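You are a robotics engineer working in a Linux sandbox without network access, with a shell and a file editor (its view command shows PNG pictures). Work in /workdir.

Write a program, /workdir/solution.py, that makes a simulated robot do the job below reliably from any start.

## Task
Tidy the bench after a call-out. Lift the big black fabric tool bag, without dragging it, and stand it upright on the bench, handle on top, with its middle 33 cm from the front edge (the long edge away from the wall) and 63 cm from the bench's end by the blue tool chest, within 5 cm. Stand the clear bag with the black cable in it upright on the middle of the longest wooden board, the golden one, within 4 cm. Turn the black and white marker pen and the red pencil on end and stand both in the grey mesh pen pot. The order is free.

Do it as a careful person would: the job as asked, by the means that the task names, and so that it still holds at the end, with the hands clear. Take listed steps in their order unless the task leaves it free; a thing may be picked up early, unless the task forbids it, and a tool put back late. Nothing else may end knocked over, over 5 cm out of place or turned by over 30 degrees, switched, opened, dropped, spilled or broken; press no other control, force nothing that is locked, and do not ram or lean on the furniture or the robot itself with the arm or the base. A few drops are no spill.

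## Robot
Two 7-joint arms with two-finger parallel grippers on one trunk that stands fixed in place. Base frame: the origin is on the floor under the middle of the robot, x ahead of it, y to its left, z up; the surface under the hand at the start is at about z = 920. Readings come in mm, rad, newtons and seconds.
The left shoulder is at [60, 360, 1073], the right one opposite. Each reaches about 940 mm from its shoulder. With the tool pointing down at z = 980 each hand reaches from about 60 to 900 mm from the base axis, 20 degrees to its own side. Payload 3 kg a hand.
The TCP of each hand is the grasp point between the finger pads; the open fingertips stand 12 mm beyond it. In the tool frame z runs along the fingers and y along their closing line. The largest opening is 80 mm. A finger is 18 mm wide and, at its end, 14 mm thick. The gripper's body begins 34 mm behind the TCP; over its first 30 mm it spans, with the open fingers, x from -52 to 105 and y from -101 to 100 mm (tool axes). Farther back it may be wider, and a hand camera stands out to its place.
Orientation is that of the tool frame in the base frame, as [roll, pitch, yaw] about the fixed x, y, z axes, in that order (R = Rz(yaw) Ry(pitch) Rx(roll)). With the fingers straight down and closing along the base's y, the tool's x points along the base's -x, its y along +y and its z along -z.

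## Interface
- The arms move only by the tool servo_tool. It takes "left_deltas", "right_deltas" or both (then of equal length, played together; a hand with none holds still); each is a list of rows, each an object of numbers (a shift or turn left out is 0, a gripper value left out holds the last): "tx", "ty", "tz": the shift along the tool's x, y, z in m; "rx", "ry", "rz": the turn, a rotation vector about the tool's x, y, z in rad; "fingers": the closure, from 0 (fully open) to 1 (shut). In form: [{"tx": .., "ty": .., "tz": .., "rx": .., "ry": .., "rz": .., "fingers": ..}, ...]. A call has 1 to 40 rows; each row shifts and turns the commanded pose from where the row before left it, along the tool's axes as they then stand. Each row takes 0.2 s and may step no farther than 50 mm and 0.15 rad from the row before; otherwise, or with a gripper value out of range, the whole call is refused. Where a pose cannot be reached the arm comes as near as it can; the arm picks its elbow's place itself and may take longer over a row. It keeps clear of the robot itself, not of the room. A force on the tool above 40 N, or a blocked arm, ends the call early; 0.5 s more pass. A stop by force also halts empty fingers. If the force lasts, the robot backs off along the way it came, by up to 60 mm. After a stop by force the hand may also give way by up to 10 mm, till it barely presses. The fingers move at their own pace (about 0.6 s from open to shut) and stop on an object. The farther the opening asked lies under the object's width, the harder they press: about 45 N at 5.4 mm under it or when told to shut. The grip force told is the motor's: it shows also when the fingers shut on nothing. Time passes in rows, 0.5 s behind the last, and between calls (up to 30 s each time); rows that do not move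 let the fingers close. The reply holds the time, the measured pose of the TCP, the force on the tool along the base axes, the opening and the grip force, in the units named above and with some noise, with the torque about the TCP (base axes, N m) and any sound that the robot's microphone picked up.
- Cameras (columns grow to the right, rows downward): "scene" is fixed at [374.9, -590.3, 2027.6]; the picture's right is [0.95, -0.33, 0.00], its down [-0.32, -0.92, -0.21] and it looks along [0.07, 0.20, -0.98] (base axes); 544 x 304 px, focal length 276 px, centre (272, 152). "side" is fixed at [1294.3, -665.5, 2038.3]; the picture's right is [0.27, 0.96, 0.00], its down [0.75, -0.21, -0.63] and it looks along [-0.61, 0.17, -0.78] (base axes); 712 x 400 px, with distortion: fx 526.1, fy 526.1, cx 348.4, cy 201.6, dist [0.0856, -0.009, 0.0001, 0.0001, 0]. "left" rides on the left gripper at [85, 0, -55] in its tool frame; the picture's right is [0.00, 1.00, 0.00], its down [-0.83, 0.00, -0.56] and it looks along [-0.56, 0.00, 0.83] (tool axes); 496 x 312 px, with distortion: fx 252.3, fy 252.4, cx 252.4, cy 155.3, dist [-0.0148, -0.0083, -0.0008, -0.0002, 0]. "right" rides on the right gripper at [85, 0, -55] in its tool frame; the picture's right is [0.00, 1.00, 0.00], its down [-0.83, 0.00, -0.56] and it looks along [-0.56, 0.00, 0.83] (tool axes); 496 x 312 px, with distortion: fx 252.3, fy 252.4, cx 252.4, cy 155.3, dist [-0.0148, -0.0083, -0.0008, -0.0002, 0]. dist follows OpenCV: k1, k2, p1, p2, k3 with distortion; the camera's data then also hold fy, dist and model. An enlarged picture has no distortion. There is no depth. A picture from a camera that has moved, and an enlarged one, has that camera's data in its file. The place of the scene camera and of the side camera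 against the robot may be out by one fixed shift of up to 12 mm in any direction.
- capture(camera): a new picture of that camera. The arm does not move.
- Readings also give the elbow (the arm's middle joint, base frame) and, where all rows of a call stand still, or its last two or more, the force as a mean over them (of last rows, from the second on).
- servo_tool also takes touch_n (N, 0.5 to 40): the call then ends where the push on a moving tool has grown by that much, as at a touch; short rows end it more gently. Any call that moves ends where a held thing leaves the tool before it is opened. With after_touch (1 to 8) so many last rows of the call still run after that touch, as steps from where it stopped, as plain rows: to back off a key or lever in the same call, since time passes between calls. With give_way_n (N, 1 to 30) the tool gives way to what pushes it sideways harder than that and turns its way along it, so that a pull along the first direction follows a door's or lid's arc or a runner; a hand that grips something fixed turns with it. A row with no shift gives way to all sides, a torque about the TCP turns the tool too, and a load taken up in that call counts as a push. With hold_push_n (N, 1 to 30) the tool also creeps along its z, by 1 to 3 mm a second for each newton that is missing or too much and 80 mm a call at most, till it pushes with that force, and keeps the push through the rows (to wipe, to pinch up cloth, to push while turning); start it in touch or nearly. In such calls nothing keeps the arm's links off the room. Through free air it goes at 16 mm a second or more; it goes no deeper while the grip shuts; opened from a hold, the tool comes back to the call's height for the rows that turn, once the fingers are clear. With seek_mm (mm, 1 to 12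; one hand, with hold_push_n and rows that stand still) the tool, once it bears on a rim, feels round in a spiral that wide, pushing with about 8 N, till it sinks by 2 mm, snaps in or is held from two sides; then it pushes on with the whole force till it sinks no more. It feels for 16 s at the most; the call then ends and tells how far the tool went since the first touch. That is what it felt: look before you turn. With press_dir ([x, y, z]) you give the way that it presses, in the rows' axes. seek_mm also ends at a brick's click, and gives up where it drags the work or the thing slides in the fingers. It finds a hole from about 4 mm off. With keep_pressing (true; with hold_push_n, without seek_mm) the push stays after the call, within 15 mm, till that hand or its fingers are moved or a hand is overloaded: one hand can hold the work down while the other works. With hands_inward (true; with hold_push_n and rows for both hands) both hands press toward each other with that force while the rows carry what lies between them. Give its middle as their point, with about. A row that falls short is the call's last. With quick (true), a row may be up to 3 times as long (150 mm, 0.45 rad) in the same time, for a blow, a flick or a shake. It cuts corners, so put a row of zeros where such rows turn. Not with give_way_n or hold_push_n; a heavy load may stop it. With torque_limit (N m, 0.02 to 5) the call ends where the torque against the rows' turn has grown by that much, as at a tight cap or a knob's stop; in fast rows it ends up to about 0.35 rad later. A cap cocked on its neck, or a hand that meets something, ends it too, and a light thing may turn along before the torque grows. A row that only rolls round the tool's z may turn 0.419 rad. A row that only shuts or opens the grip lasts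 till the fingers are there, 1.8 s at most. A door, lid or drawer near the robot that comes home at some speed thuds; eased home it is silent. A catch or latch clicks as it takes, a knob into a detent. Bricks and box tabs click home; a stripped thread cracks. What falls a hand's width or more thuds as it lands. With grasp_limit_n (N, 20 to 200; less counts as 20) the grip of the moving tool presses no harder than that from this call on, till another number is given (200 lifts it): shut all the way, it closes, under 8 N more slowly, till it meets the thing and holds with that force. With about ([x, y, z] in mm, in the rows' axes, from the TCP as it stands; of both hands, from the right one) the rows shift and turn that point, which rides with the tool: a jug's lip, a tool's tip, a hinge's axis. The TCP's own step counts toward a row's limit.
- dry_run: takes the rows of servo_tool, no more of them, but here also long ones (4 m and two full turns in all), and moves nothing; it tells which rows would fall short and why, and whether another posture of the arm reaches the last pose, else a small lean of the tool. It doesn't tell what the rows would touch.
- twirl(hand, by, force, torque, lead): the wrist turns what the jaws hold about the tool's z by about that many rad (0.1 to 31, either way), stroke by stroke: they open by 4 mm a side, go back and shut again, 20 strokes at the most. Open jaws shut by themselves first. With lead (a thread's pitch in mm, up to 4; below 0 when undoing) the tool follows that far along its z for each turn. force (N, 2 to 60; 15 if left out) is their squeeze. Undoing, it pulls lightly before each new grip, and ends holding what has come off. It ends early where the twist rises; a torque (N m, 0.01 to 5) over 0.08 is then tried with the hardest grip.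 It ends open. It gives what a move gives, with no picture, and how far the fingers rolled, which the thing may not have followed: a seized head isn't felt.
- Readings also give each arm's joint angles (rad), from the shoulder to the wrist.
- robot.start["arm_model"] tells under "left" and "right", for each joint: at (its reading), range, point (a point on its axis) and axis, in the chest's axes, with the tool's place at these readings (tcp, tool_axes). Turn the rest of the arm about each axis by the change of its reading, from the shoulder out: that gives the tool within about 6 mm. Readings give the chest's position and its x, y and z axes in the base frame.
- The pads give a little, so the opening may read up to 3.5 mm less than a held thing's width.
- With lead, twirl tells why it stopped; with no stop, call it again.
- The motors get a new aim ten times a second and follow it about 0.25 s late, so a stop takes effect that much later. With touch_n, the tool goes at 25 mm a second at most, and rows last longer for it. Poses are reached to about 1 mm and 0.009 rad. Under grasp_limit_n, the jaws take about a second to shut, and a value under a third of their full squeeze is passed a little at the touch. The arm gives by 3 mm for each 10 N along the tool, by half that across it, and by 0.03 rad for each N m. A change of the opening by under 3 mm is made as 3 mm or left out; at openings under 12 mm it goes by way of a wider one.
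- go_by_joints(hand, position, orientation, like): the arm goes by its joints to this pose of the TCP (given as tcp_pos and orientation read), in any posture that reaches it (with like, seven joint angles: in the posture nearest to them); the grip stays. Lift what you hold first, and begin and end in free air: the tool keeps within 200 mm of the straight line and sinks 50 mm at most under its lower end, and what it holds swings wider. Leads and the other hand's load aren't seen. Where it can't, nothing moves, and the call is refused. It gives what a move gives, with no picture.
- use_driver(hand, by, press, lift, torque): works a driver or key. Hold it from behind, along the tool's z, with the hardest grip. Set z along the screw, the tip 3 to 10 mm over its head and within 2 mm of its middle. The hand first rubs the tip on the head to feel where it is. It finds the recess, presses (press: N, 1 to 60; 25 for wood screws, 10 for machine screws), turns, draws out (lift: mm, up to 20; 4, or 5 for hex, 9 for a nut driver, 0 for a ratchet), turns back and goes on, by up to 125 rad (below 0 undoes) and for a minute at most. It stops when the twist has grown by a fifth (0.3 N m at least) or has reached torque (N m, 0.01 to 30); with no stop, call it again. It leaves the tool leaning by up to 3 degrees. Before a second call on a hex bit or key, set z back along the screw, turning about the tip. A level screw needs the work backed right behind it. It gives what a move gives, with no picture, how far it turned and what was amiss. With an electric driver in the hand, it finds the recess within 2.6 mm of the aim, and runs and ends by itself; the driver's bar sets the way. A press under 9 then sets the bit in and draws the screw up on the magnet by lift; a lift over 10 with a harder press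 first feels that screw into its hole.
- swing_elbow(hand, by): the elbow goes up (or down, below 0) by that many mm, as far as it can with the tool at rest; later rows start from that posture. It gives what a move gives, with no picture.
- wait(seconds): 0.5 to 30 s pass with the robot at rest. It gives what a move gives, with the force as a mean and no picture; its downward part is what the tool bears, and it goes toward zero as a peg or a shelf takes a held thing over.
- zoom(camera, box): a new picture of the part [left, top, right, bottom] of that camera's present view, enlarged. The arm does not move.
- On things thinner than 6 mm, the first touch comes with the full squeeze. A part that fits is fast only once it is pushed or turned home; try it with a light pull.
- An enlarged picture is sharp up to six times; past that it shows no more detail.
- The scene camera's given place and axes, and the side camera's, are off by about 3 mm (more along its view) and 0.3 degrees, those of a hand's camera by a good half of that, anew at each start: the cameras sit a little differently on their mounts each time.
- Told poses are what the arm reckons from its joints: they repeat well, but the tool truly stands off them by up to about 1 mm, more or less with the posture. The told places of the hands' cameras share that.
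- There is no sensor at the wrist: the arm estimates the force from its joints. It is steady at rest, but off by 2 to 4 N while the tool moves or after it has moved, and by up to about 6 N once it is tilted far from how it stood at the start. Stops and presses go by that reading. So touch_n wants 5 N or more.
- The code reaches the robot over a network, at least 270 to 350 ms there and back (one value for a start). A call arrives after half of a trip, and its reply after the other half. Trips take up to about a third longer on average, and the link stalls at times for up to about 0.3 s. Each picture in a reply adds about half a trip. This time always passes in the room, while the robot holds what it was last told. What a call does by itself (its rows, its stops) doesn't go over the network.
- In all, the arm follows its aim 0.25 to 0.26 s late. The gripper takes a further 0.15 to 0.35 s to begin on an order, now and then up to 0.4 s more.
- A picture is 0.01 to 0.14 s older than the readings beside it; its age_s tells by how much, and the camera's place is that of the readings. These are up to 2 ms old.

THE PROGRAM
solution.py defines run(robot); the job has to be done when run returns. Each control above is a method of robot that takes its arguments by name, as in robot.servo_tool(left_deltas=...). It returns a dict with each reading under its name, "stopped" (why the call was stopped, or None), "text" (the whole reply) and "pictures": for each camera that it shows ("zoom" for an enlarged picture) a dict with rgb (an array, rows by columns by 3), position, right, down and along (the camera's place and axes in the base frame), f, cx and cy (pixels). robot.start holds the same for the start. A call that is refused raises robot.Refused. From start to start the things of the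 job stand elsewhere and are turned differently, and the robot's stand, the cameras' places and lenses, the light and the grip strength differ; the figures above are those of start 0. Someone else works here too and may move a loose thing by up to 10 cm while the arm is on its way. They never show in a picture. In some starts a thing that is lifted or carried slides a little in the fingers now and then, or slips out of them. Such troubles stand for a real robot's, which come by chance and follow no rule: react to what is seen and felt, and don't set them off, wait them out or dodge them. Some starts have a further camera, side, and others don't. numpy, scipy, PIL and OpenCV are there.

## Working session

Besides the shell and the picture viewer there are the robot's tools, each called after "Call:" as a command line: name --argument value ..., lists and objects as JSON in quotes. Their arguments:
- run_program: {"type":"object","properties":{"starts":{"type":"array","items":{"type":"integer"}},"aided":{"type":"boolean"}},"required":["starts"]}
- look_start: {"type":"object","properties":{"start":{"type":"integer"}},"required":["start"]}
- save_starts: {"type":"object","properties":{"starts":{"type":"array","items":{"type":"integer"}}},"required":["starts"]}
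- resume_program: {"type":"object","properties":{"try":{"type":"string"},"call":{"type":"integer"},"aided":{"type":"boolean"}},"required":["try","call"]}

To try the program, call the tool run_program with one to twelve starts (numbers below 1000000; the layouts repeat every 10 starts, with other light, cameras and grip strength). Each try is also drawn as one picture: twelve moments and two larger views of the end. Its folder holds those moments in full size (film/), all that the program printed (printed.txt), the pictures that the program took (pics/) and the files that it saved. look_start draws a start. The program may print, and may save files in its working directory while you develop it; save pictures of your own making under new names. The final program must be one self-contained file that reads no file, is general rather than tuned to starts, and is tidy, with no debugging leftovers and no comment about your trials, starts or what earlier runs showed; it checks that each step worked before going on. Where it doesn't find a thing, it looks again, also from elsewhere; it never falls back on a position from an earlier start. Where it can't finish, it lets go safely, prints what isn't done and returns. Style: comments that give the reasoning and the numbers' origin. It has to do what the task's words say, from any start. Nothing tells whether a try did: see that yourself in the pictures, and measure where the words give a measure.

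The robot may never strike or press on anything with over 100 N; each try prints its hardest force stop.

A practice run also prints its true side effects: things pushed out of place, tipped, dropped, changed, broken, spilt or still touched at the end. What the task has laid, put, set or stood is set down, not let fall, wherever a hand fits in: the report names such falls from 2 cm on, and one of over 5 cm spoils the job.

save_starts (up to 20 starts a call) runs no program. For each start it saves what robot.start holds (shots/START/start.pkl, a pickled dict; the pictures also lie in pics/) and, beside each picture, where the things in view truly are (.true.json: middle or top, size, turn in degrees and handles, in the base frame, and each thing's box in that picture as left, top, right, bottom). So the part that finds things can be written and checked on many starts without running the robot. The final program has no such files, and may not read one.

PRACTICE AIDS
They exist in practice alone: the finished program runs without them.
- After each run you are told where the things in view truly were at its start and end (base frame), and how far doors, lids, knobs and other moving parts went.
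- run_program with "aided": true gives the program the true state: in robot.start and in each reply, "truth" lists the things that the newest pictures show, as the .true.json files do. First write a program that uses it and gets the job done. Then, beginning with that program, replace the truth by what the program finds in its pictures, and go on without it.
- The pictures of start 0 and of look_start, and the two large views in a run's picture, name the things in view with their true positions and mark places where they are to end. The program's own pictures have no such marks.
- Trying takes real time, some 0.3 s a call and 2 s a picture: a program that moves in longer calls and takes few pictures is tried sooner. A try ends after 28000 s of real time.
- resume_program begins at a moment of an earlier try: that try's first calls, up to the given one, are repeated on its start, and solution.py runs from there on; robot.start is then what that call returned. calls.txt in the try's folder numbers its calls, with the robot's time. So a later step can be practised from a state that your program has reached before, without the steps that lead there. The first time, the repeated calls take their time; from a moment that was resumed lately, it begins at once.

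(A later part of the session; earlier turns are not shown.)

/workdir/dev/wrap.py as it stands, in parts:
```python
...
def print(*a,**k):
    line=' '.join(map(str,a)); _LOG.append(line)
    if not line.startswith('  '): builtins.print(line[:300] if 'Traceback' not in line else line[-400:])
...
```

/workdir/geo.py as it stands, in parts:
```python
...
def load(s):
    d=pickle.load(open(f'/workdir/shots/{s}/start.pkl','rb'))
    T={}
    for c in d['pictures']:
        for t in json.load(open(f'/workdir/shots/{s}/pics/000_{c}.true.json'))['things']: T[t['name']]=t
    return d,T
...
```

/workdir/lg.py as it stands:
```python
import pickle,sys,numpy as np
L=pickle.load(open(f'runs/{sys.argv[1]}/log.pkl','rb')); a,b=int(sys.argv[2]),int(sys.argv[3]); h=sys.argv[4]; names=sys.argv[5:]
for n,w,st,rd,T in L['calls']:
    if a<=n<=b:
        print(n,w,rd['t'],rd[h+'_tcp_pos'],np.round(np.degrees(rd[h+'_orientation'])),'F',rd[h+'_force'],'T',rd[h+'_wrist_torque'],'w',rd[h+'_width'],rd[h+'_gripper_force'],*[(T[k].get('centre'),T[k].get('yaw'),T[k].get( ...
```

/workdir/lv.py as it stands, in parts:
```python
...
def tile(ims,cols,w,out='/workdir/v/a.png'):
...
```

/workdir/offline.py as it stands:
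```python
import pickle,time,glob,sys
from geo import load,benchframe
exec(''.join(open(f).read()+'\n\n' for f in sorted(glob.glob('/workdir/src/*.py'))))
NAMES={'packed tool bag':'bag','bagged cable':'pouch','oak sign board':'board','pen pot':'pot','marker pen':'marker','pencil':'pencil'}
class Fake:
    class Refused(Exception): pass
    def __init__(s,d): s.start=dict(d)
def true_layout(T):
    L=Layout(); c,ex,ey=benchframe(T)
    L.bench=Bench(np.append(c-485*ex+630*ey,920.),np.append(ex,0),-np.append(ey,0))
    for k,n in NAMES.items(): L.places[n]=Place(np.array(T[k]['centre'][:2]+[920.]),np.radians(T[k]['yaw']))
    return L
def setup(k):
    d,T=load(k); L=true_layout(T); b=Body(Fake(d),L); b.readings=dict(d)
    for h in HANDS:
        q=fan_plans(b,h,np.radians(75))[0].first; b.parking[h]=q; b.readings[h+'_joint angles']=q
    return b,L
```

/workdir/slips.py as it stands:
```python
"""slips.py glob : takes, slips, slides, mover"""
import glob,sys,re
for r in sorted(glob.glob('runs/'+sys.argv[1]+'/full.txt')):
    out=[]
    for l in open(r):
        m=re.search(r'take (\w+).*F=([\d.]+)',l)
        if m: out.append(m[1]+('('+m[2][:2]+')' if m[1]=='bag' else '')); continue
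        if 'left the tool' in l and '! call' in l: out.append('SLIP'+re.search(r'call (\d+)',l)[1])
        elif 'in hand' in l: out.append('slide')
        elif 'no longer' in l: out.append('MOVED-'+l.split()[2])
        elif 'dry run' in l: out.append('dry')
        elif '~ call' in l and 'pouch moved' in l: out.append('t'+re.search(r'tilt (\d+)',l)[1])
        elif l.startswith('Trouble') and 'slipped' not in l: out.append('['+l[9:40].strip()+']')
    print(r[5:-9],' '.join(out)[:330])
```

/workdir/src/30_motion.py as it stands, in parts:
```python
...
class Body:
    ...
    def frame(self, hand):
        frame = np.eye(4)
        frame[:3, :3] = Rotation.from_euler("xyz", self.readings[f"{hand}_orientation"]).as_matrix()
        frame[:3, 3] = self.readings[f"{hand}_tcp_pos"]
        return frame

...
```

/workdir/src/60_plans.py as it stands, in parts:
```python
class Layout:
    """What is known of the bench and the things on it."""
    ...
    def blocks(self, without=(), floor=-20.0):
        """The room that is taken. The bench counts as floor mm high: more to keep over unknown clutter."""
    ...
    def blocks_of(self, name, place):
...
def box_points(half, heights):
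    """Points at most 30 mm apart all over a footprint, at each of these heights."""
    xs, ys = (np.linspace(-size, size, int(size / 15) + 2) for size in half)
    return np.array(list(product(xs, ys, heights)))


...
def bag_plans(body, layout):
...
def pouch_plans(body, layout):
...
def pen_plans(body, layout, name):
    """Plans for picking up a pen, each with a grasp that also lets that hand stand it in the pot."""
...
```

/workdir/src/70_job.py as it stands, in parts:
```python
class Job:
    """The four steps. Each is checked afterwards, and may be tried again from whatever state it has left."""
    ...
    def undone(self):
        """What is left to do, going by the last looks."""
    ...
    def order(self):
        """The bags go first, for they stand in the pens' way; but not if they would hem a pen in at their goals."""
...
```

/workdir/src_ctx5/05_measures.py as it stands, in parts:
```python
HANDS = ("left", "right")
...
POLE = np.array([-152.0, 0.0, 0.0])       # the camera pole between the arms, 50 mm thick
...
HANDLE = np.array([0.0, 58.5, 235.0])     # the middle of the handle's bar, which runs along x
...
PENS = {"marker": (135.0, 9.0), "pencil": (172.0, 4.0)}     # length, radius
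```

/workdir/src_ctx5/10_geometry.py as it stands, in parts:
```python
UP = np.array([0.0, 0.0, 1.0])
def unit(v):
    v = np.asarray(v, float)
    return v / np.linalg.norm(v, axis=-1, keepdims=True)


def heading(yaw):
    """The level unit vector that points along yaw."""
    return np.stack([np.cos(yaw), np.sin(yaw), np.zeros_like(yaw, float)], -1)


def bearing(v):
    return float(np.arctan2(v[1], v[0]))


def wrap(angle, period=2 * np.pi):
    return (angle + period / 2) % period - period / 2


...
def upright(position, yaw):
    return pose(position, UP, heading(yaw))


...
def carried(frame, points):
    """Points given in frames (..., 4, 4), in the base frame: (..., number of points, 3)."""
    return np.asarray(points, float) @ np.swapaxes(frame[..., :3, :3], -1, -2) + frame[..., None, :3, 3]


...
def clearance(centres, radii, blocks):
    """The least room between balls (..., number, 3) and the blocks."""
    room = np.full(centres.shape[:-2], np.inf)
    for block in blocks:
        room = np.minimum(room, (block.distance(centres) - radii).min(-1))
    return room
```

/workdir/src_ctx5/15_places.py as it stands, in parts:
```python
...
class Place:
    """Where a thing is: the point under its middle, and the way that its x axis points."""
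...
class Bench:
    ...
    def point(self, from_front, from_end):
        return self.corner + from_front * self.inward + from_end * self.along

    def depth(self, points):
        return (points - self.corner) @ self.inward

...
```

```bash
cd /workdir; python slips.py '019_*'; grep -n "! \|glance board" runs/019_start2/full.txt runs/019_start14/full.txt | cut -c6-220; echo; cut -c1-170 runs/019_start5/full.txt | head -70
```

```text
019_start0 bag(45) pouch marker pencil
019_start14 bag(23) pouch slide slide MOVED-board pouch marker SLIP179 marker SLIP202 marker slide pencil
019_start2 bag(32) pouch marker pencil
019_start21 bag(26) pouch slide marker pencil SLIP166 pencil slide
019_start33 bag(38) pouch MOVED-marker marker pencil SLIP206 pencil SLIP231 pencil SLIP254 pencil
019_start5 bag(27) pouch marker pencil slide slide
019_start6 bag(39) pouch dry marker pencil
019_start7 bag(24) pouch marker [no way to handle the pencil was] pencil
019_start8 bag(38) pouch marker pencil
019_start9 bag(39) pouch dry marker pencil
019_start2/full.txt:12:  ! call 79 servo_tool stopped: stopped in row 3 (left hand): the force on the tool passed its limit at 40 N (the readings are from after the 
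019_start2/full.txt:18:  c116 glance board [-2,1,-1° s0.38]
019_start14/full.txt:18:  c107 glance board [170,-102,5° s0.43]
019_start14/full.txt:34:  ! call 179 servo_tool stopped: stopped in row 8 (right hand): the held thing left the tool; the commanded pose is now the measured one
019_start14/full.txt:42:  ! call 202 servo_tool stopped: stopped in row 8 (right hand): the held thing left the tool; the commanded pose is now the measured one

  c15 survey
  c18 bench goal error 1
  c26 examine bag guess[1,0,0° s0.34] -> ok [-2,3,-1° s0.34] n=3
  c37 examine pouch guess[2,-1,-0° s0.33] -> ok [0,-1,1° s0.54] n=3
  c42 examine pot guess[-0,-1,0° s0.77] -> ok [-0,2,0° s0.83] n=2
  c47 examine board guess[0,-1,-0° s0.63] -> ok [1,-1,0° s0.66] n=2
  c50 examine marker guess[2,0,1° s0.56] -> ok [0,1,0° s0.59] n=1
  c53 examine pencil guess[5,1,2° s0.47] -> ok [6,2,1° s0.73] n=1
  c59 begin bag left  merit 0.97 t=157
  c61 glance bag [-5,3,1° s0.31]
  c64 take bag's handle left w=11.1 F=27.0
  c94 examine bag guess[-2,-1,0° s1.00] -> ok [-3,-0,-1° s0.34] n=3
  c99 begin pouch right  merit 0.85 t=243
  c100 glance pouch [0,-2,0° s0.51]
  c102 glance pouch [2,-1,0° s0.50]
  c104 take pouch right w=64.5 F=15.9
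  c116 glance board [2,-1,1° s0.39]
  c126 examine board guess[1,-1,0° s0.66] -> ok [0,-1,0° s0.62] n=2
  c135 examine pouch guess[-1,-2,1° s1.00] -> ok [-1,-2,1° s0.52] n=3
  c142 begin marker left 35.0 merit 0.97 t=325
  c144 glance marker [0,-2,0° s0.63]
  c146 glance marker [1,-3,0° s0.62]
  c148 take marker left w=15.9 F=26.4
  c152 begin marker left  merit 0.98 t=351
  c153 glance pot [-0,-2,0° s0.71]
  c156 glance pot [-4,-1,0° s0.58]
  ~ call 159 servo_tool: marker moved [  2. -14.  -2.] to [533.0, -184.0, 990.0] yaw 111.0->103.0 tilt 69 hand dist 49 t=368.1
  c169 examine pot guess[-0,-2,0° s0.71] -> ok [-0,-3,0° s0.78] n=2
  pen_in_pot marker s0.31 err [-4.  3. -0.] true off 18
  c177 begin pencil right 22.0 merit 0.77 t=404
  c179 glance pencil [7,1,1° s0.81]
  c181 glance pencil [6,1,1° s0.78]
  c183 take pencil right w=6.0 F=26.8
  c188 begin pencil right  merit 0.92 t=429
  c189 glance pot [-0,1,0° s0.75]
  ~ call 191 pencil in hand [56. -0. 35.] -> [55.  0. 39.] w 5.4
  c192 glance pot [none]
  ~ call 194 pencil in hand [55.  0. 39.] -> [53. -1. 43.] w 5.4
  c196 begin pencil right  merit 0.91 t=448
  c197 glance pot [-0,1,0° s0.69]
  ~ call 202 servo_tool: pencil moved [ 21.  -5. -14.] to [535.0, -155.0, 996.0] yaw 69.0->38.0 tilt 68 hand dist 84 t=463.3
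  c212 examine pot guess[-0,1,0° s0.69] -> ok [-0,2,0° s0.81] n=2
  pen_in_pot pencil s0.73 err [4. 8. 6.] true off 18
  c222 examine bag guess[-3,-0,-1° s0.34] -> ok [1,-2,0° s0.37] n=3
  c229 examine board guess[0,-1,0° s0.62] -> ok [0,-0,-1° s0.47] n=2
  c240 examine pouch guess[-1,-2,1° s0.52] -> ok [1,-0,0° s0.49] n=3
  c245 examine pot guess[-0,2,0° s0.81] -> ok [-1,2,0° s0.81] n=2
  pen_in_pot marker s0.17 err [-12. -12.   0.] true off 14
  c256 examine pot guess[-1,2,0° s0.81] -> ok [0,2,0° s0.86] n=4
  pen_in_pot marker s0.16 err [-7. -0. -0.] true off 15
  c270 survey
  c274 examine marker guess[753,-695,165° s0.23] -> NO [751,-703,165° s0.19] n=0
  c278 examine marker guess[-433,-235,-78° s0.16] -> NO [-459,-334,92° s0.19] n=0
  c283 examine marker guess[634,-451,-7° s0.14] -> NO [508,-426,-26° s0.15] n=0
  c305 sweep
  c309 examine marker guess[752,-700,165° s0.24] -> NO [848,-689,-159° s0.19] n=0
  c313 examine marker guess[-432,-234,-80° s0.18] -> NO [-366,-288,-172° s0.16] n=0
  c315 examine marker guess[-454,-346,60° s0.17] -> NO [-367,-289,-172° s0.16] n=0
  c320 examine pot guess[0,2,0° s0.86] -> ok [1,2,0° s0.77] n=2
  pen_in_pot marker s0.33 err [-6. -1.  0.] true off 16
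  c325 examine pot guess[1,2,0° s0.77] -> ok [1,2,0° s0.77] n=2
  pen_in_pot pencil s0.82 err [ 1. -0.  2.] true off 19
All is done.
```

```bash
cd /workdir; python lg.py 019_start2 60 84 left bag | cut -c1-210; grep -h "pen_in_pot" runs/019*/full.txt runs/017*/full.txt | awk '{print $2,$3}' | sort | awk '{a[$1]=a[$1]" "substr($2,2)} END{for(k in a) print k,a[k]}'; sed -n 12,24p runs/019_start14/full.txt | cut -c1-160
```

```text
60 servo_tool 148.2 [530.9, 528.9, 1189.8] [180.   0. 135.] F [0.1, -1.1, 2.1] T [0.24, 0.0, -0.02] w 44.1 0.0 ([489.0, 489.0, 1042.0], -45.0, 0, [920.0, 1165.0]) 
61 servo_tool 150.9 [530.6, 528.5, 1154.8] [180.   0. 135.] F [-0.1, 0.1, 0.0] T [0.08, -0.02, 0.0] w 44.1 0.2 ([489.0, 489.0, 1042.0], -45.0, 0, [920.0, 1165.0]) 
62 servo_tool 152.5 [531.1, 529.0, 1155.0] [180.   0. 135.] F [2.5, 1.3, 0.0] T [0.21, -0.2, -0.01] w 12.1 32.2 ([489.0, 489.0, 1042.0], -45.0, 0, [920.0, 1165.0]) 
63 servo_tool 157.6 [503.8, 501.9, 1215.5] [162.   0. 135.] F [1.3, 0.6, -24.3] T [-0.02, 0.14, -0.02] w 10.9 31.5 ([491.0, 491.0, 1089.0], -45.0, 20, [930.0, 1248.0]) 
64 wait 159.1 [503.7, 502.1, 1215.4] [162.   0. 135.] F [1.2, 0.8, -24.3] T [-0.01, 0.17, -0.01] w 10.9 31.9 ([491.0, 491.0, 1089.0], -45.0, 20, [930.0, 1248.0]) 
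65 servo_tool 164.4 [387.1, 622.7, 1218.2] [162.  -0. 135.] F [1.5, -0.3, -23.4] T [0.03, 0.1, 0.13] w 10.9 32.1 ([375.0, 612.0, 1092.0], -45.0, 20, [933.0, 1251.0]) 
66 servo_tool 170.7 [387.4, 622.4, 1185.1] [162.  -0. 135.] F [0.8, 0.9, -22.1] T [-0.05, -0.03, 0.1] w 10.9 32.3 ([375.0, 612.0, 1059.0], -45.0, 20, [900.0, 1217.0]) STOP
67 servo_tool 172.4 [387.7, 622.8, 1185.0] [162.  -0. 135.] F [0.9, -0.1, -21.9] T [0.07, 0.06, 0.19] w 10.9 32.0 ([375.0, 612.0, 1059.0], -45.0, 19, [901.0, 1217.0]) STOP
68 servo_tool 174.0 [387.6, 622.7, 1184.9] [162.  -0. 135.] F [1.1, 0.1, -21.6] T [-0.02, 0.04, 0.11] w 10.9 31.9 ([375.0, 612.0, 1059.0], -45.0, 19, [900.0, 1217.0]) STOP
69 servo_tool 175.5 [393.1, 628.2, 1183.6] [164.  -0. 135.] F [2.7, 0.9, -11.6] T [0.01, 0.2, 0.19] w 10.9 31.8 ([377.0, 614.0, 1058.0], -45.0, 18, [902.0, 1214.0]) 
70 servo_tool 176.9 [399.2, 634.3, 1181.8] [165.  -0. 135.] F [3.5, 0.6, -6.6] T [0.06, 0.36, 0.16] w 10.9 32.0 ([380.0, 618.0, 1057.0], -45.0, 16, [904.0, 1210.0]) 
71 servo_tool 178.4 [405.0, 640.1, 1179.8] [167.  -0. 135.] F [2.8, 2.6, -5.4] T [-0.11, 0.33, 0.06] w 10.9 31.8 ([384.0, 621.0, 1056.0], -45.0, 14, [905.0, 1206.0]) 
72 servo_tool 179.9 [411.4, 646.4, 1177.0] [169.  -0. 135.] F [1.9, 2.0, -4.9] T [0.11, 0.22, 0.08] w 10.9 31.7 ([387.0, 624.0, 1054.0], -45.0, 12, [907.0, 1201.0]) 
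73 servo_tool 181.4 [417.8, 652.7, 1174.3] [170.  -0. 135.] F [2.6, 1.6, -5.9] T [0.09, 0.28, 0.18] w 10.9 31.9 ([390.0, 627.0, 1052.0], -45.0, 10, [909.0, 1195.0]) 
74 servo_tool 182.9 [423.5, 658.5, 1171.4] [172.  -0. 135.] F [1.9, 1.1, -4.9] T [-0.07, -0.03, -0.07] w 10.9 31.6 ([393.0, 630.0, 1051.0], -45.0, 8, [911.0, 1190.0]) 
75 servo_tool 184.3 [429.1, 663.8, 1168.5] [173.  -0. 135.] F [4.7, 3.2, -3.9] T [-0.18, 0.26, -0.03] w 10.9 32.5 ([396.0, 633.0, 1049.0], -45.0, 7, [913.0, 1185.0]) 
76 servo_tool 185.8 [435.8, 671.1, 1164.5] [175.  -0. 135.] F [2.1, 1.6, -7.4] T [-0.12, 0.05, -0.01] w 10.9 32.3 ([400.0, 637.0, 1047.0], -45.0, 4, [915.0, 1179.0]) 
77 servo_tool 187.3 [441.2, 676.3, 1160.8] [177.  -0. 135.] F [0.4, 0.6, -7.9] T [-0.06, -0.05, -0.07] w 10.9 31.9 ([403.0, 640.0, 1045.0], -45.0, 3, [917.0, 1173.0]) 
78 servo_tool 188.6 [446.3, 681.4, 1157.2] [178.  -0. 135.] F [-0.2, 2.1, -8.2] T [-0.14, -0.01, -0.31] w 10.9 31.7 ([405.0, 643.0, 1043.0], -45.0, 1, [919.0, 1167.0]) 
79 servo_tool 190.3 [449.2, 684.5, 1156.5] [180.  -0. 135.] F [-0.6, -0.8, -16.5] T [0.06, -0.08, -0.11] w 10.9 32.4 ([408.0, 644.0, 1043.0], -45.0, 0, [920.0, 1166.0]) STOP
80 servo_tool 191.6 [449.8, 685.0, 1156.4] [180.  -0. 135.] F [1.7, 1.6, -9.4] T [-0.24, 0.06, -0.15] w 10.9 32.0 ([408.0, 645.0, 1043.0], -45.0, 0, [920.0, 1165.0]) 
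81 servo_tool 192.8 [450.1, 685.2, 1156.1] [180.  -0. 135.] F [1.7, 0.0, -5.8] T [0.07, -0.07, -0.14] w 10.9 32.0 ([408.0, 645.0, 1042.0], -45.0, 0, [920.0, 1165.0]) 
82 servo_tool 193.9 [450.0, 685.1, 1156.1] [180.  -0. 135.] F [0.9, -0.2, -0.2] T [-0.08, 0.23, -0.1] w 10.5 32.1 ([408.0, 645.0, 1042.0], -45.0, 0, [920.0, 1165.0]) 
83 servo_tool 196.8 [449.3, 684.6, 1157.0] [180.   0. 135.] F [0.4, 1.1, 1.3] T [-0.12, 0.04, -0.06] w 53.4 0.0 ([409.0, 646.0, 1042.0], -45.0, 0, [920.0, 1165.0]) 
84 servo_tool 199.2 [450.3, 685.7, 1184.9] [180.   0. 135.] F [0.2, 0.6, -0.1] T [-0.08, 0.02, -0.08] w 53.4 0.1 ([409.0, 646.0, 1042.0], -45.0, 0, [920.0, 1165.0]) 
pencil  0.26 0.33 0.37 0.40 0.43 0.44 0.44 0.44 0.45 0.45 0.46 0.49 0.49 0.51 0.54 0.54 0.59 0.61 0.61 0.63 0.66 0.66 0.66 0.67 0.70 0.70 0.71 0.71 0.73 0.73 0.73 0.73 0.73 0.74 0.74 0.74 0.74 0.74 0.75 0.75 0.77 0.78 0.78 0.78 0.80 0.81 0.82
marker  0.16 0.17 0.21 0.22 0.24 0.25 0.26 0.26 0.26 0.27 0.28 0.28 0.28 0.29 0.31 0.33 0.33 0.34 0.37 0.38 0.38 0.38 0.39 0.39 0.40 0.40 0.40 0.41 0.41 0.44 0.45 0.46 0.46 0.49 0.49 0.50 0.50 0.54 0.56 0.56 0.56 0.56 0.58 0.59 0.60 0.60 0.60 0.61
  c88 examine bag guess[-2,-0,-0° s1.00] -> ok [-3,-0,-0° s0.35] n=3
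  c91 begin pouch left  merit 0.86 t=217
  c92 glance pouch [2,2,-2° s0.36]
  c94 glance pouch [-1,2,-2° s0.33]
  c96 take pouch left w=65.0 F=18.2
  ~ call 102 pouch in hand [45. -0. 82.] -> [46. -1. 86.] w 61.9
  c107 glance board [170,-102,5° s0.43]
  ~ call 108 pouch in hand [46. -1. 86.] -> [49. -1. 93.] w 58.0
Trouble: the board is no longer where it was seen
  c118 examine board guess[0,-1,0° s0.58] -> ok [1,1,0° s0.61] n=2
  c125 examine pouch guess[3,1,-1° s1.00] -> ok [3,2,-1° s0.46] n=3
  c128 begin pouch left  merit 0.75 t=295
  c129 glance pouch [2,2,-2° s0.36]
```

```bash
cd /workdir; grep -h "left the tool" runs/01[3-9]*/full.txt | grep "! call" | cut -c1-75 | awk '{print $4,$8,$9,$10}' | sort | uniq -c; for c in 206 231 254; do python lg.py 019_start33 $((c-2)) $((c+1)) left pencil | cut -c1-200; done; python lg.py 019_start14 177 180 right marker | cut -c1-200;  python lg.py 019_start14 200 203 right marker | cut -c1-200; grep "begin" runs/019_start33/full.txt
```

```text
      1 go_by_joints hand): the held
      1 servo_tool row 1 (right
      1 servo_tool row 11 (left
      1 servo_tool row 11 (right
      1 servo_tool row 13 (left
      1 servo_tool row 13 (right
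      2 servo_tool row 3 (right
      1 servo_tool row 4 (left
      1 servo_tool row 4 (right
      1 servo_tool row 5 (left
      3 servo_tool row 5 (right
      3 servo_tool row 6 (left
      1 servo_tool row 6 (right
      2 servo_tool row 7 (left
      2 servo_tool row 8 (right
204 servo_tool 457.3 [163.6, 744.7, 1381.1] [ 180.  -10. -105.] F [-1.1, -1.4, 0.5] T [0.31, -0.31, -0.01] w 80.0 0.0 ([365.0, 440.0, 924.0], 67.0, 0, [920.0, 928.0]) 
205 servo_tool 458.8 [163.6, 744.7, 1381.1] [ 180.  -10. -105.] F [-1.0, -1.3, 0.3] T [0.29, -0.31, 0.01] w 80.0 0.0 ([365.0, 440.0, 924.0], 67.0, 2, [920.0, 928.0]) 
206 servo_tool 460.6 [163.6, 744.7, 1381.1] [ 180.  -10. -105.] F [-1.1, -1.1, 0.7] T [0.25, -0.32, 0.0] w 80.0 0.0 ([365.0, 436.0, 924.0], 67.0, 36, [918.0, 929.0]) STOP
207 servo_tool 462.3 [163.6, 744.7, 1381.1] [ 180.  -10. -105.] F [-1.0, -1.0, 0.7] T [0.24, -0.3, 0.02] w 80.0 0.0 ([365.0, 436.0, 924.0], 67.0, 36, [918.0, 929.0]) 
229 servo_tool 506.9 [390.8, 496.5, 936.5] [-180.  -22. -114.] F [-2.6, -1.4, 4.8] T [0.28, -0.44, 0.03] w 5.9 39.2 ([365.0, 436.0, 924.0], 67.0, 51, [918.0, 929.0]) 
230 servo_tool 510.4 [390.5, 495.6, 1084.2] [-180.  -22. -114.] F [-0.2, -1.0, 0.1] T [0.23, -0.26, -0.22] w 5.9 39.1 ([365.0, 436.0, 1072.0], 67.0, 51, [1066.0, 1077.0]) 
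231 go_by_joints 512.9 [441.0, 281.4, 1241.0] [-180.   -7.  -97.] F [-0.4, -2.3, 0.5] T [0.28, -0.03, -0.08] w 0.0 26.4 ([374.0, 205.0, 925.0], 74.0, 130, [919.0, 931.0]) STOP
232 servo_tool 514.4 [440.6, 283.8, 1240.9] [-180.   -6.  -96.] F [-0.6, -0.1, 0.0] T [-0.03, -0.22, -0.14] w 34.0 0.0 ([374.0, 205.0, 924.0], 74.0, 126, [918.0, 929.0]) 
252 servo_tool 552.0 [361.9, 151.4, 936.2] [180. -35.  75.] F [-2.6, -0.3, -0.4] T [0.04, -0.21, 0.18] w 34.5 0.0 ([374.0, 205.0, 924.0], 74.0, 126, [918.0, 929.0]) 
253 servo_tool 553.6 [361.7, 151.4, 936.2] [180. -35.  75.] F [-2.4, -0.9, -0.3] T [0.07, -0.23, 0.13] w 6.0 38.7 ([375.0, 204.0, 924.0], 75.0, 134, [918.0, 930.0]) 
254 servo_tool 555.8 [361.6, 152.1, 1014.2] [180. -35.  74.] F [-0.8, -1.1, -2.0] T [0.12, -0.21, 0.07] w 0.0 26.2 ([371.0, 193.0, 924.0], 74.0, 144, [918.0, 929.0]) STOP
255 servo_tool 557.4 [361.7, 151.9, 1014.6] [180. -35.  75.] F [-1.0, -0.8, -1.3] T [0.01, -0.15, 0.08] w 34.0 0.0 ([371.0, 193.0, 924.0], 74.0, 144, [918.0, 929.0]) 
177 servo_tool 396.8 [399.8, -109.6, 935.8] [180. -35. 105.] F [-1.2, -0.6, 0.4] T [-0.21, 0.0, 0.21] w 44.0 0.0 ([386.0, -67.0, 929.0], -78.0, 0, [920.0, 938.0]) 
178 servo_tool 398.7 [399.8, -109.5, 935.9] [180. -35. 104.] F [-1.4, -1.0, -0.4] T [-0.12, 0.14, 0.23] w 19.3 22.9 ([389.0, -66.0, 929.0], -75.0, 0, [920.0, 939.0]) 
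179 servo_tool 401.1 [399.4, -109.9, 1026.1] [180. -35. 105.] F [0.2, -0.8, -0.8] T [-0.05, 0.08, -0.09] w 0.0 16.5 ([412.0, -75.0, 930.0], -70.0, 90, [919.0, 941.0]) STOP
180 servo_tool 402.5 [399.5, -109.9, 1026.0] [180. -35. 105.] F [0.0, -0.7, -0.9] T [-0.08, 0.08, -0.02] w 43.7 0.1 ([412.0, -75.0, 930.0], -70.0, 90, [919.0, 941.0]) 
200 servo_tool 444.5 [429.4, -114.8, 937.0] [180. -35. 112.] F [0.3, 0.1, 1.2] T [-0.13, 0.02, 0.0] w 43.7 0.0 ([412.0, -75.0, 930.0], -70.0, 90, [919.0, 941.0]) 
201 servo_tool 446.5 [429.4, -114.9, 936.9] [180. -35. 112.] F [0.4, 0.2, 1.1] T [-0.12, 0.04, 0.02] w 17.1 22.6 ([413.0, -74.0, 930.0], -68.0, 91, [919.0, 941.0]) 
202 servo_tool 448.8 [429.5, -114.3, 1024.4] [180. -35. 112.] F [-0.1, -0.9, -0.4] T [0.09, -0.05, -0.06] w 0.0 15.9 ([413.0, -72.0, 930.0], -68.0, 90, [919.0, 941.0]) STOP
203 servo_tool 450.6 [429.6, -114.5, 1024.4] [180. -35. 112.] F [0.0, -0.8, -0.4] T [0.02, -0.09, -0.06] w 44.5 0.1 ([413.0, -72.0, 930.0], -68.0, 90, [919.0, 941.0]) 
  c57 begin bag left  merit 0.50 t=144
  c99 begin pouch left  merit 0.82 t=231
  c139 begin marker right 35.0 merit 0.95 t=312
  c163 begin marker left 35.0 merit 0.96 t=362
  c173 begin marker left  merit 0.99 t=388
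  c199 begin pencil right 22.0 merit 0.65 t=444
  c223 begin pencil left 22.0 merit 0.55 t=492
  c247 begin pencil left 35.0 merit 0.91 t=539
  c269 begin pencil left 35.0 merit 0.92 t=581
  c279 begin pencil left  merit 0.87 t=603
```

```bash
cd /workdir; cat > t32.py <<'E'
from offline import *
import pickle
for r in sorted(glob.glob('runs/01[3-9]*/log.pkl')):
    C=pickle.load(open(r,'rb'))['calls']
    T=C[-1][4]
    if 'bench wing top' not in T: continue
    b=T['bench wing top']; ex=heading(np.radians(b['yaw']+90)); ey=np.cross(ex,UP); dep=lambda p:(np.array(p)-b['top'])@ex+485; fe=lambda p:(np.array(p)-b['top'])@ey+630
    low=[]
    for i,(n,w,st,rd,T) in enumerate(C):
        for pen in PENS:
            if pen in T and T[pen]['centre'][2]>1000 and T[pen]['centre'][2]>1030: low.append(round(dep(T[pen]['centre'])))
        if st and 'left the tool' in st:
            P=C[i-1][4]; A=C[min(i+12,len(C)-1)][4]
            h=[h for h in HANDS if C[i-1][3][h+'_gripper_force']>5][0]; wd=C[i-1][3][h+'_width']; tcp=np.array(C[i-1][3][h+'_tcp_pos'])
            name=min(('marker','pencil','pouch','bag'),key=lambda k:np.linalg.norm(P[k]['centre']-tcp) if k in P else 1e9)
            if name in PENS: print(r[5:-8],n,w,name,'z',round(rd[h+'_tcp_pos'][2]-920),'depth',round(dep(P[name]['centre'])),'->',round(dep(A[name]['centre'])),'from_end',round(fe(P[name]['centre'])),'->',round(fe(A[name]['centre'])),'yaw',round(np.degrees(wrap(np.radians(P[name]['yaw'])-bearing(ex),np.pi))),'z',A[name]['centre'][2])
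    print('    ',r[5:-8],'least depth aloft',sorted(low)[:3])
E
python t32.py 2>&1 | grep -v "least depth" ; python t32.py 2>&1 | grep "least depth" | awk '{print $5}' | tr -d '[,' | sort -n | tr '\n' ' '
```

```text
Traceback (most recent call last):
  File "/workdir/t32.py", line 14, in <module>
    h=[h for h in HANDS if C[i-1][3][h+'_gripper_force']>5][0]; wd=C[i-1][3][h+'_width']; tcp=np.array(C[i-1][3][h+'_tcp_pos'])
      ~~~~~~~~~~~~~~~~~~~~~~~~~~~~~~~~~~~~~~~~~~~~~~~~~~~~~^^^
IndexError: list index out of range
44 
```

```bash
cd /workdir; sed -i "s/h=\[h for h in HANDS if C\[i-1\]\[3\]\[h+'_gripper_force'\]>5\]\[0\]/h='left' if 'left hand' in st else 'right'/" t32.py; python t32.py > v/t32.txt 2>&1; grep -v "least depth" v/t32.txt;  grep "least depth" v/t32.txt | awk '{print $5}' | tr -d '[,' | sort -n | tr '\n' ' '
```

```text
014_start14 188 servo_tool marker z 165 depth 55 -> 61 from_end 1176 -> 1172 yaw -75 z 930.0
014_start3 140 servo_tool marker z 281 depth 90 -> 111 from_end 1037 -> 1074 yaw -90 z 929.0
014_start3 196 servo_tool marker z 98 depth 112 -> 120 from_end 1074 -> 1063 yaw 87 z 930.0
014_start7 99 servo_tool marker z 139 depth 49 -> 126 from_end 1214 -> 1209 yaw 8 z 928.0
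017_start14 190 servo_tool pencil z 141 depth 54 -> 65 from_end 871 -> 849 yaw 55 z 924.0
017_start21 225 servo_tool pencil z 65 depth 64 -> 64 from_end 691 -> 692 yaw 70 z 924.0
017_start3 140 servo_tool marker z 80 depth 44 -> 40 from_end 1183 -> 1185 yaw 37 z 929.0
017_start4 172 servo_tool marker z 81 depth 74 -> 66 from_end 1266 -> 1260 yaw -80 z 928.0
019_start14 179 servo_tool marker z 106 depth 54 -> 77 from_end 1176 -> 1185 yaw -75 z 930.0
019_start14 202 servo_tool marker z 104 depth 78 -> 78 from_end 1184 -> 1182 yaw -68 z 930.0
019_start21 166 servo_tool pencil z 166 depth 65 -> 59 from_end 691 -> 738 yaw 71 z 924.0
019_start33 206 servo_tool pencil z 71 depth 30 -> 30 from_end 870 -> 874 yaw 67 z 924.0
019_start33 231 go_by_joints pencil z 321 depth 30 -> 39 from_end 874 -> 1105 yaw 67 z 924.0
019_start33 254 servo_tool pencil z 94 depth 40 -> 36 from_end 1106 -> 1117 yaw 75 z 924.0
] ] 4 15 18 22 24 25 27 28 29 30 30 39 41 41 42 42 44 44 51 52 53 55 56 57 57 63 64 65 66 73 73 75 76 
```

```bash
cd /workdir; cat t23.py; cat t24.py; cat > t33.py <<'E'
from offline import *
for k in range(10):
    d,T=load(k); L=true_layout(T); B=L.bench; o=np.array([0,0,920.])
    print(k,'robot depth',round(B.depth(o)),'from_end',round((o-B.corner)@B.along),'yaw',round(np.degrees(bearing(B.inward))), {n:tuple(int(v) for v in p.foot[:2]) for n,p in L.places.items()})
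E
python t33.py
```

```text
"""pen planner coverage: t23.py near|free first last n"""
from offline import *
mode=sys.argv[1]; res=[]
for k in range(int(sys.argv[2]),int(sys.argv[3])):
    b,L=setup(k); rng=np.random.default_rng(k)
    L.places['bag']=Place(L.bench.point(314,646),bearing(L.bench.inward)); L.places['pouch']=Place(L.places['board'].foot+18*UP,0.)
    orig=dict(L.places); line=''
    for j in range(int(sys.argv[4])):
        name=('marker','pencil')[j%2]; L.places=dict(orig); L.potted={}; pot=L.places['pot']; ln,r=PENS[name]
        if name=='pencil':
            del L.places['marker']; a=heading(rng.uniform(0,6.3)); low=pot.foot+5*UP-28*a; L.potted['marker']=(low,low+135*unit(93*UP+58*a))
        while True:
            p=Place((pot.foot+rng.uniform(-130,130,3)*[1,1,0]) if mode=='near' else orig[name].foot+rng.uniform(0,100)*heading(rng.uniform(0,6.3)),rng.uniform(0,6.3))
            pts=carried(p.frame,np.linspace((-ln/2,0,r),(ln/2,0,r),12))
            g=clearance(pts,r,[x for x in L.blocks(without=[name])[1:]]); gp=clearance(pts,r,L.blocks_of('pot',pot))
            if L.bench.depth(p.foot)>25 and L.bench.depth(pts).min()>-10 and (g>0 and gp<35 if mode=='near' else g>20): break
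        L.places[name]=p; t=time.time(); pl=pen_plans(b,L,name)
        m=pl[0].merit if pl else -9; res.append((k,name,m,time.time()-t,p,gp)); line+=f" {name[0]}{m:.2f}" if pl else f" {name[0]}----"
    print(k,line,flush=True)
M=np.array([r[2] for r in res]); print('none',(M<-5).mean().round(2),'<0.2',(M<0.2).mean().round(2),'time',np.mean([r[3] for r in res]).round(1),np.max([r[3] for r in res]).round(1))
pickle.dump([(k,n,m,p.foot,p.yaw,g) for k,n,m,_,p,g in res],open(f'v/cov_{mode}.pkl','wb'))
from offline import *
from lv import tile
ims=[]; cache={}
for mode in sys.argv[1:]:
  for k,n,m,foot,yaw,g in pickle.load(open(f'v/cov_{mode}.pkl','rb')):
    if m>-5: continue
    if k not in cache: cache[k]=setup(k)
    b,L=cache[k]; L.places['bag']=Place(L.bench.point(314,646),bearing(L.bench.inward)); L.places['pouch']=Place(L.places['board'].foot+18*UP,0.)
    im=np.full((300,300,3),255,np.uint8); S=0.3
    def px(p): d=(np.asarray(p)-foot); return np.stack([150+S*(d@L.bench.along),150-S*(d@L.bench.inward)],-1).round().astype(np.int32)
    cv2.line(im,px(L.bench.point(0,0)).tolist(),px(L.bench.point(0,2000)).tolist(),(150,100,0))
    for name in ('bag','pouch','board'):
        bl=L.blocks_of(name,L.places[name])[0]; cv2.polylines(im,[px(carried(upright(bl.middle,bl.yaw),[(x*bl.half[0],y*bl.half[1],0) for x,y in((1,1),(1,-1),(-1,-1),(-1,1))]))],True,(0,0,0))
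    cv2.circle(im,px(L.places['pot'].foot).tolist(),12,(100,100,100))
    for a in b.arms.values(): cv2.circle(im,px(a.shoulder).tolist(),22,(0,0,255))
    cv2.circle(im,px(POLE).tolist(),9,(0,0,255))
    e=px(carried(upright(foot,yaw),[(-PENS[n][0]/2,0,0),(PENS[n][0]/2,0,0)])); cv2.line(im,e[0].tolist(),e[1].tolist(),(255,0,0),2)
    cv2.rectangle(im,(0,0),(299,299),(0,0,0)); ims.append((im,f'{k} {n}'))
tile(ims,7,210)
0 robot depth -185 from_end 460 yaw 0 {'bag': (466, -315), 'pouch': (534, -598), 'board': (740, -480), 'pot': (493, -765), 'marker': (249, -724), 'pencil': (267, -497)}
1 robot depth -235 from_end 1110 yaw 0 {'bag': (496, 348), 'pouch': (621, 71), 'board': (790, 170), 'pot': (443, 98), 'marker': (405, -65), 'pencil': (301, 418)}
2 robot depth -435 from_end 810 yaw 45 {'bag': (489, 489), 'pouch': (615, 311), 'board': (792, 608), 'pot': (694, 157), 'marker': (526, 173), 'pencil': (395, 294)}
3 robot depth -335 from_end 1310 yaw 0 {'bag': (633, 507), 'pouch': (700, 294), 'board': (890, 370), 'pot': (503, 193), 'marker': (379, 126), 'pencil': (365, 440)}
4 robot depth -335 from_end 1110 yaw 0 {'bag': (626, 311), 'pouch': (549, -110), 'board': (806, 55), 'pot': (456, 67), 'marker': (386, -67), 'pencil': (390, 238)}
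5 robot depth -285 from_end 860 yaw 0 {'bag': (541, 50), 'pouch': (631, -308), 'board': (840, -80), 'pot': (526, -169), 'marker': (358, -84), 'pencil': (371, 242)}
6 robot depth -235 from_end 1010 yaw 0 {'bag': (502, 156), 'pouch': (597, -109), 'board': (834, 100), 'pot': (358, -103), 'marker': (283, -219), 'pencil': (307, 189)}
7 robot depth -185 from_end 560 yaw 0 {'bag': (513, -290), 'pouch': (570, -584), 'board': (740, -380), 'pot': (224, -559), 'marker': (234, -655), 'pencil': (308, -414)}
8 robot depth -335 from_end 910 yaw 0 {'bag': (647, 162), 'pouch': (595, -314), 'board': (890, -30), 'pot': (583, -57), 'marker': (406, -163), 'pencil': (390, 307)}
9 robot depth -235 from_end 910 yaw 0 {'bag': (508, 127), 'pouch': (607, -282), 'board': (778, -40), 'pot': (414, -148), 'marker': (275, -254), 'pencil': (276, -6)}
```

```bash
cd /workdir; cat > t34.py <<'E'
"""random layouts, plan level: t34.py first last"""
from offline import *
cache={}
def outline_of(L,n):
    bl=L.blocks_of(n,L.places[n])[0]
    if n=='pot': return bl.middle+40*heading(np.linspace(0,6.28,16))+2*UP
    return carried(upright(bl.middle,bl.yaw),box_points(bl.half,[2]))
def layout(seed):
    k=seed%10
    if k not in cache: cache[k]=setup(k)
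    b,L0=cache[k]; rng=np.random.default_rng(seed); L=Layout(); L.bench=B=L0.bench; y0=bearing(B.inward); b.layout=L; b.tried=[]
    U=rng.uniform
    gens=dict(board=lambda:Place(B.point(555,940),y0+np.pi/2) if seed%3 else Place(B.point(U(470,600),U(900,1060)),y0+np.pi/2+rng.choice([0,0,np.pi/2])+U(-.2,.2)),
      bag=lambda:Place(B.point(U(250,335),U(740,860)),y0+rng.choice([1,1,-1,-1,0,2])*np.pi/2+U(-.08,.08)),
      pouch=lambda:Place(B.point(U(200,390),U(1010,1230)),U(0,6.3)),pot=lambda:Place(B.point(U(40,320),U(950,1230))),
      marker=lambda:Place(B.point(U(38,175),U(940,1235)),U(0,6.3)),pencil=lambda:Place(B.point(U(30,130),U(600,980)),U(0,6.3)))
    for _ in range(100):
        L.places={}
        for n,g in gens.items():
            for _ in range(60):
                L.places[n]=g(); pts=outline_of(L,n)
                if clearance(pts,0.,L.blocks(without=[n])[2:])>(25 if n in PENS else 15) and B.depth(pts).min()>-5: break
            else: break
        else: return b,L
def best(P): return P[0].merit if P else -9
def sim(b,L):
    out={}; left=['bag','pouch','marker','pencil']
    job=Job.__new__(Job); job.body,job.layout,job.unsure=b,L,set()
    for least in (0.3,-8,-8):
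        for n in job.order():
            P=bag_plans(b,L) if n=='bag' else pouch_plans(b,L) if n=='pouch' else pen_plans(b,L,n)
            out[n]=best(P)
            if out[n]<least: continue
            if n=='bag': L.places[n]=P[0].detail
            elif n=='pouch': L.places[n]=Place(L.places['board'].foot+18*UP,0.)
            else:
                del L.places[n]; a=heading(np.random.default_rng(1).uniform(0,6.3)); low=L.places['pot'].foot+5*UP-28*a; L.potted[n]=(low,low+PENS[n][0]*unit(93*UP+58*a))
        if not job.undone(): break
    return out
if __name__=='__main__':
  for seed in range(int(sys.argv[1]),int(sys.argv[2])):
    b,L=layout(seed); t=time.time(); o=sim(b,L)
    print(seed,' '.join(f"{n} {o[n]:5.2f}" for n in ('bag','pouch','marker','pencil')),'FAIL' if min(o.values())<-5 else '',f'{time.time()-t:.0f}s',flush=True)
E
export OMP_NUM_THREADS=1 OPENBLAS_NUM_THREADS=1; (timeout 560 python t34.py 0 50 > v/r34a.txt 2>&1 &) ; timeout 560 python t34.py 50 100 > v/r34b.txt 2>&1; cat v/r34a.txt v/r34b.txt | wc -l; grep -h "FAIL\|Error" v/r34?.txt
```

```text
95
0 bag  0.97 pouch  0.98 marker -9.00 pencil  0.98 FAIL 8s
22 bag -9.00 pouch  0.89 marker  0.98 pencil  0.62 FAIL 6s
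30 bag  0.98 pouch  0.98 marker  0.97 pencil -9.00 FAIL 8s
39 bag  0.97 pouch  0.92 marker -9.00 pencil  0.12 FAIL 12s
40 bag  0.97 pouch  0.98 marker -9.00 pencil -9.00 FAIL 8s
50 bag  0.98 pouch  0.96 marker  0.99 pencil -9.00 FAIL 10s
72 bag  0.98 pouch  0.82 marker  0.98 pencil -9.00 FAIL 9s
```

```bash
cd /workdir; cat > t35.py <<'E'
from t34 import *
from lv import tile
ims=[]
def draw(b,L,title):
    im=np.full((420,480,3),255,np.uint8); S=0.4; B=L.bench; o=B.point(150,950)
    def px(p): d=(np.asarray(p)-o); return np.stack([240+S*(d@B.along),210-S*(d@B.inward)],-1).round().astype(np.int32)
    cv2.line(im,px(B.point(0,0)).tolist(),px(B.point(0,2000)).tolist(),(150,100,0))
    for name in ('bag','pouch','board','marker','pencil'):
        if name not in L.places: continue
        bl=L.blocks_of(name,L.places[name])[0]; cv2.polylines(im,[px(carried(upright(bl.middle,bl.yaw),[(x*bl.half[0],y*bl.half[1],0) for x,y in((1,1),(1,-1),(-1,-1),(-1,1))]))],True,(255,0,0) if name=='pencil' else (0,0,0))
    cv2.circle(im,px(L.places['bag'].frame[:3]@[*HANDLE,1]).tolist(),4,(0,0,0))
    cv2.circle(im,px(L.places['pot'].foot).tolist(),16,(100,100,100))
    for a in b.arms.values(): cv2.circle(im,px(a.shoulder).tolist(),34,(0,0,255))
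    cv2.circle(im,px(POLE).tolist(),9,(0,0,255)); cv2.rectangle(im,(0,0),(479,419),(0,0,0)); return im,title
if __name__=='__main__':
    for s in sys.argv[1:]: ims.append(draw(*layout(int(s)),s))
    tile(ims,4,330)
E
python t35.py 0 22 30 39 40 50 72; cat v/r34?.txt | awk '{for(i=3;i<=9;i+=2) if($i<0.3 && $i>-5) print $1,$(i-1),$i}' | tr '\n' ';'
```

```text
1 pencil -0.09;2 pencil -0.27;7 marker -0.07;7 pencil -0.02;15 marker -0.88;19 marker -0.21;20 pencil 0.21;24 pencil 0.12;27 pencil -0.04;29 pencil -0.53;34 pencil -0.33;39 pencil 0.12;45 marker -0.46;47 marker -1.41;54 pencil 0.23;57 pencil 0.04;64 pencil 0.19;67 pencil 0.12;71 pencil 0.22;80 pencil -0.00;
```

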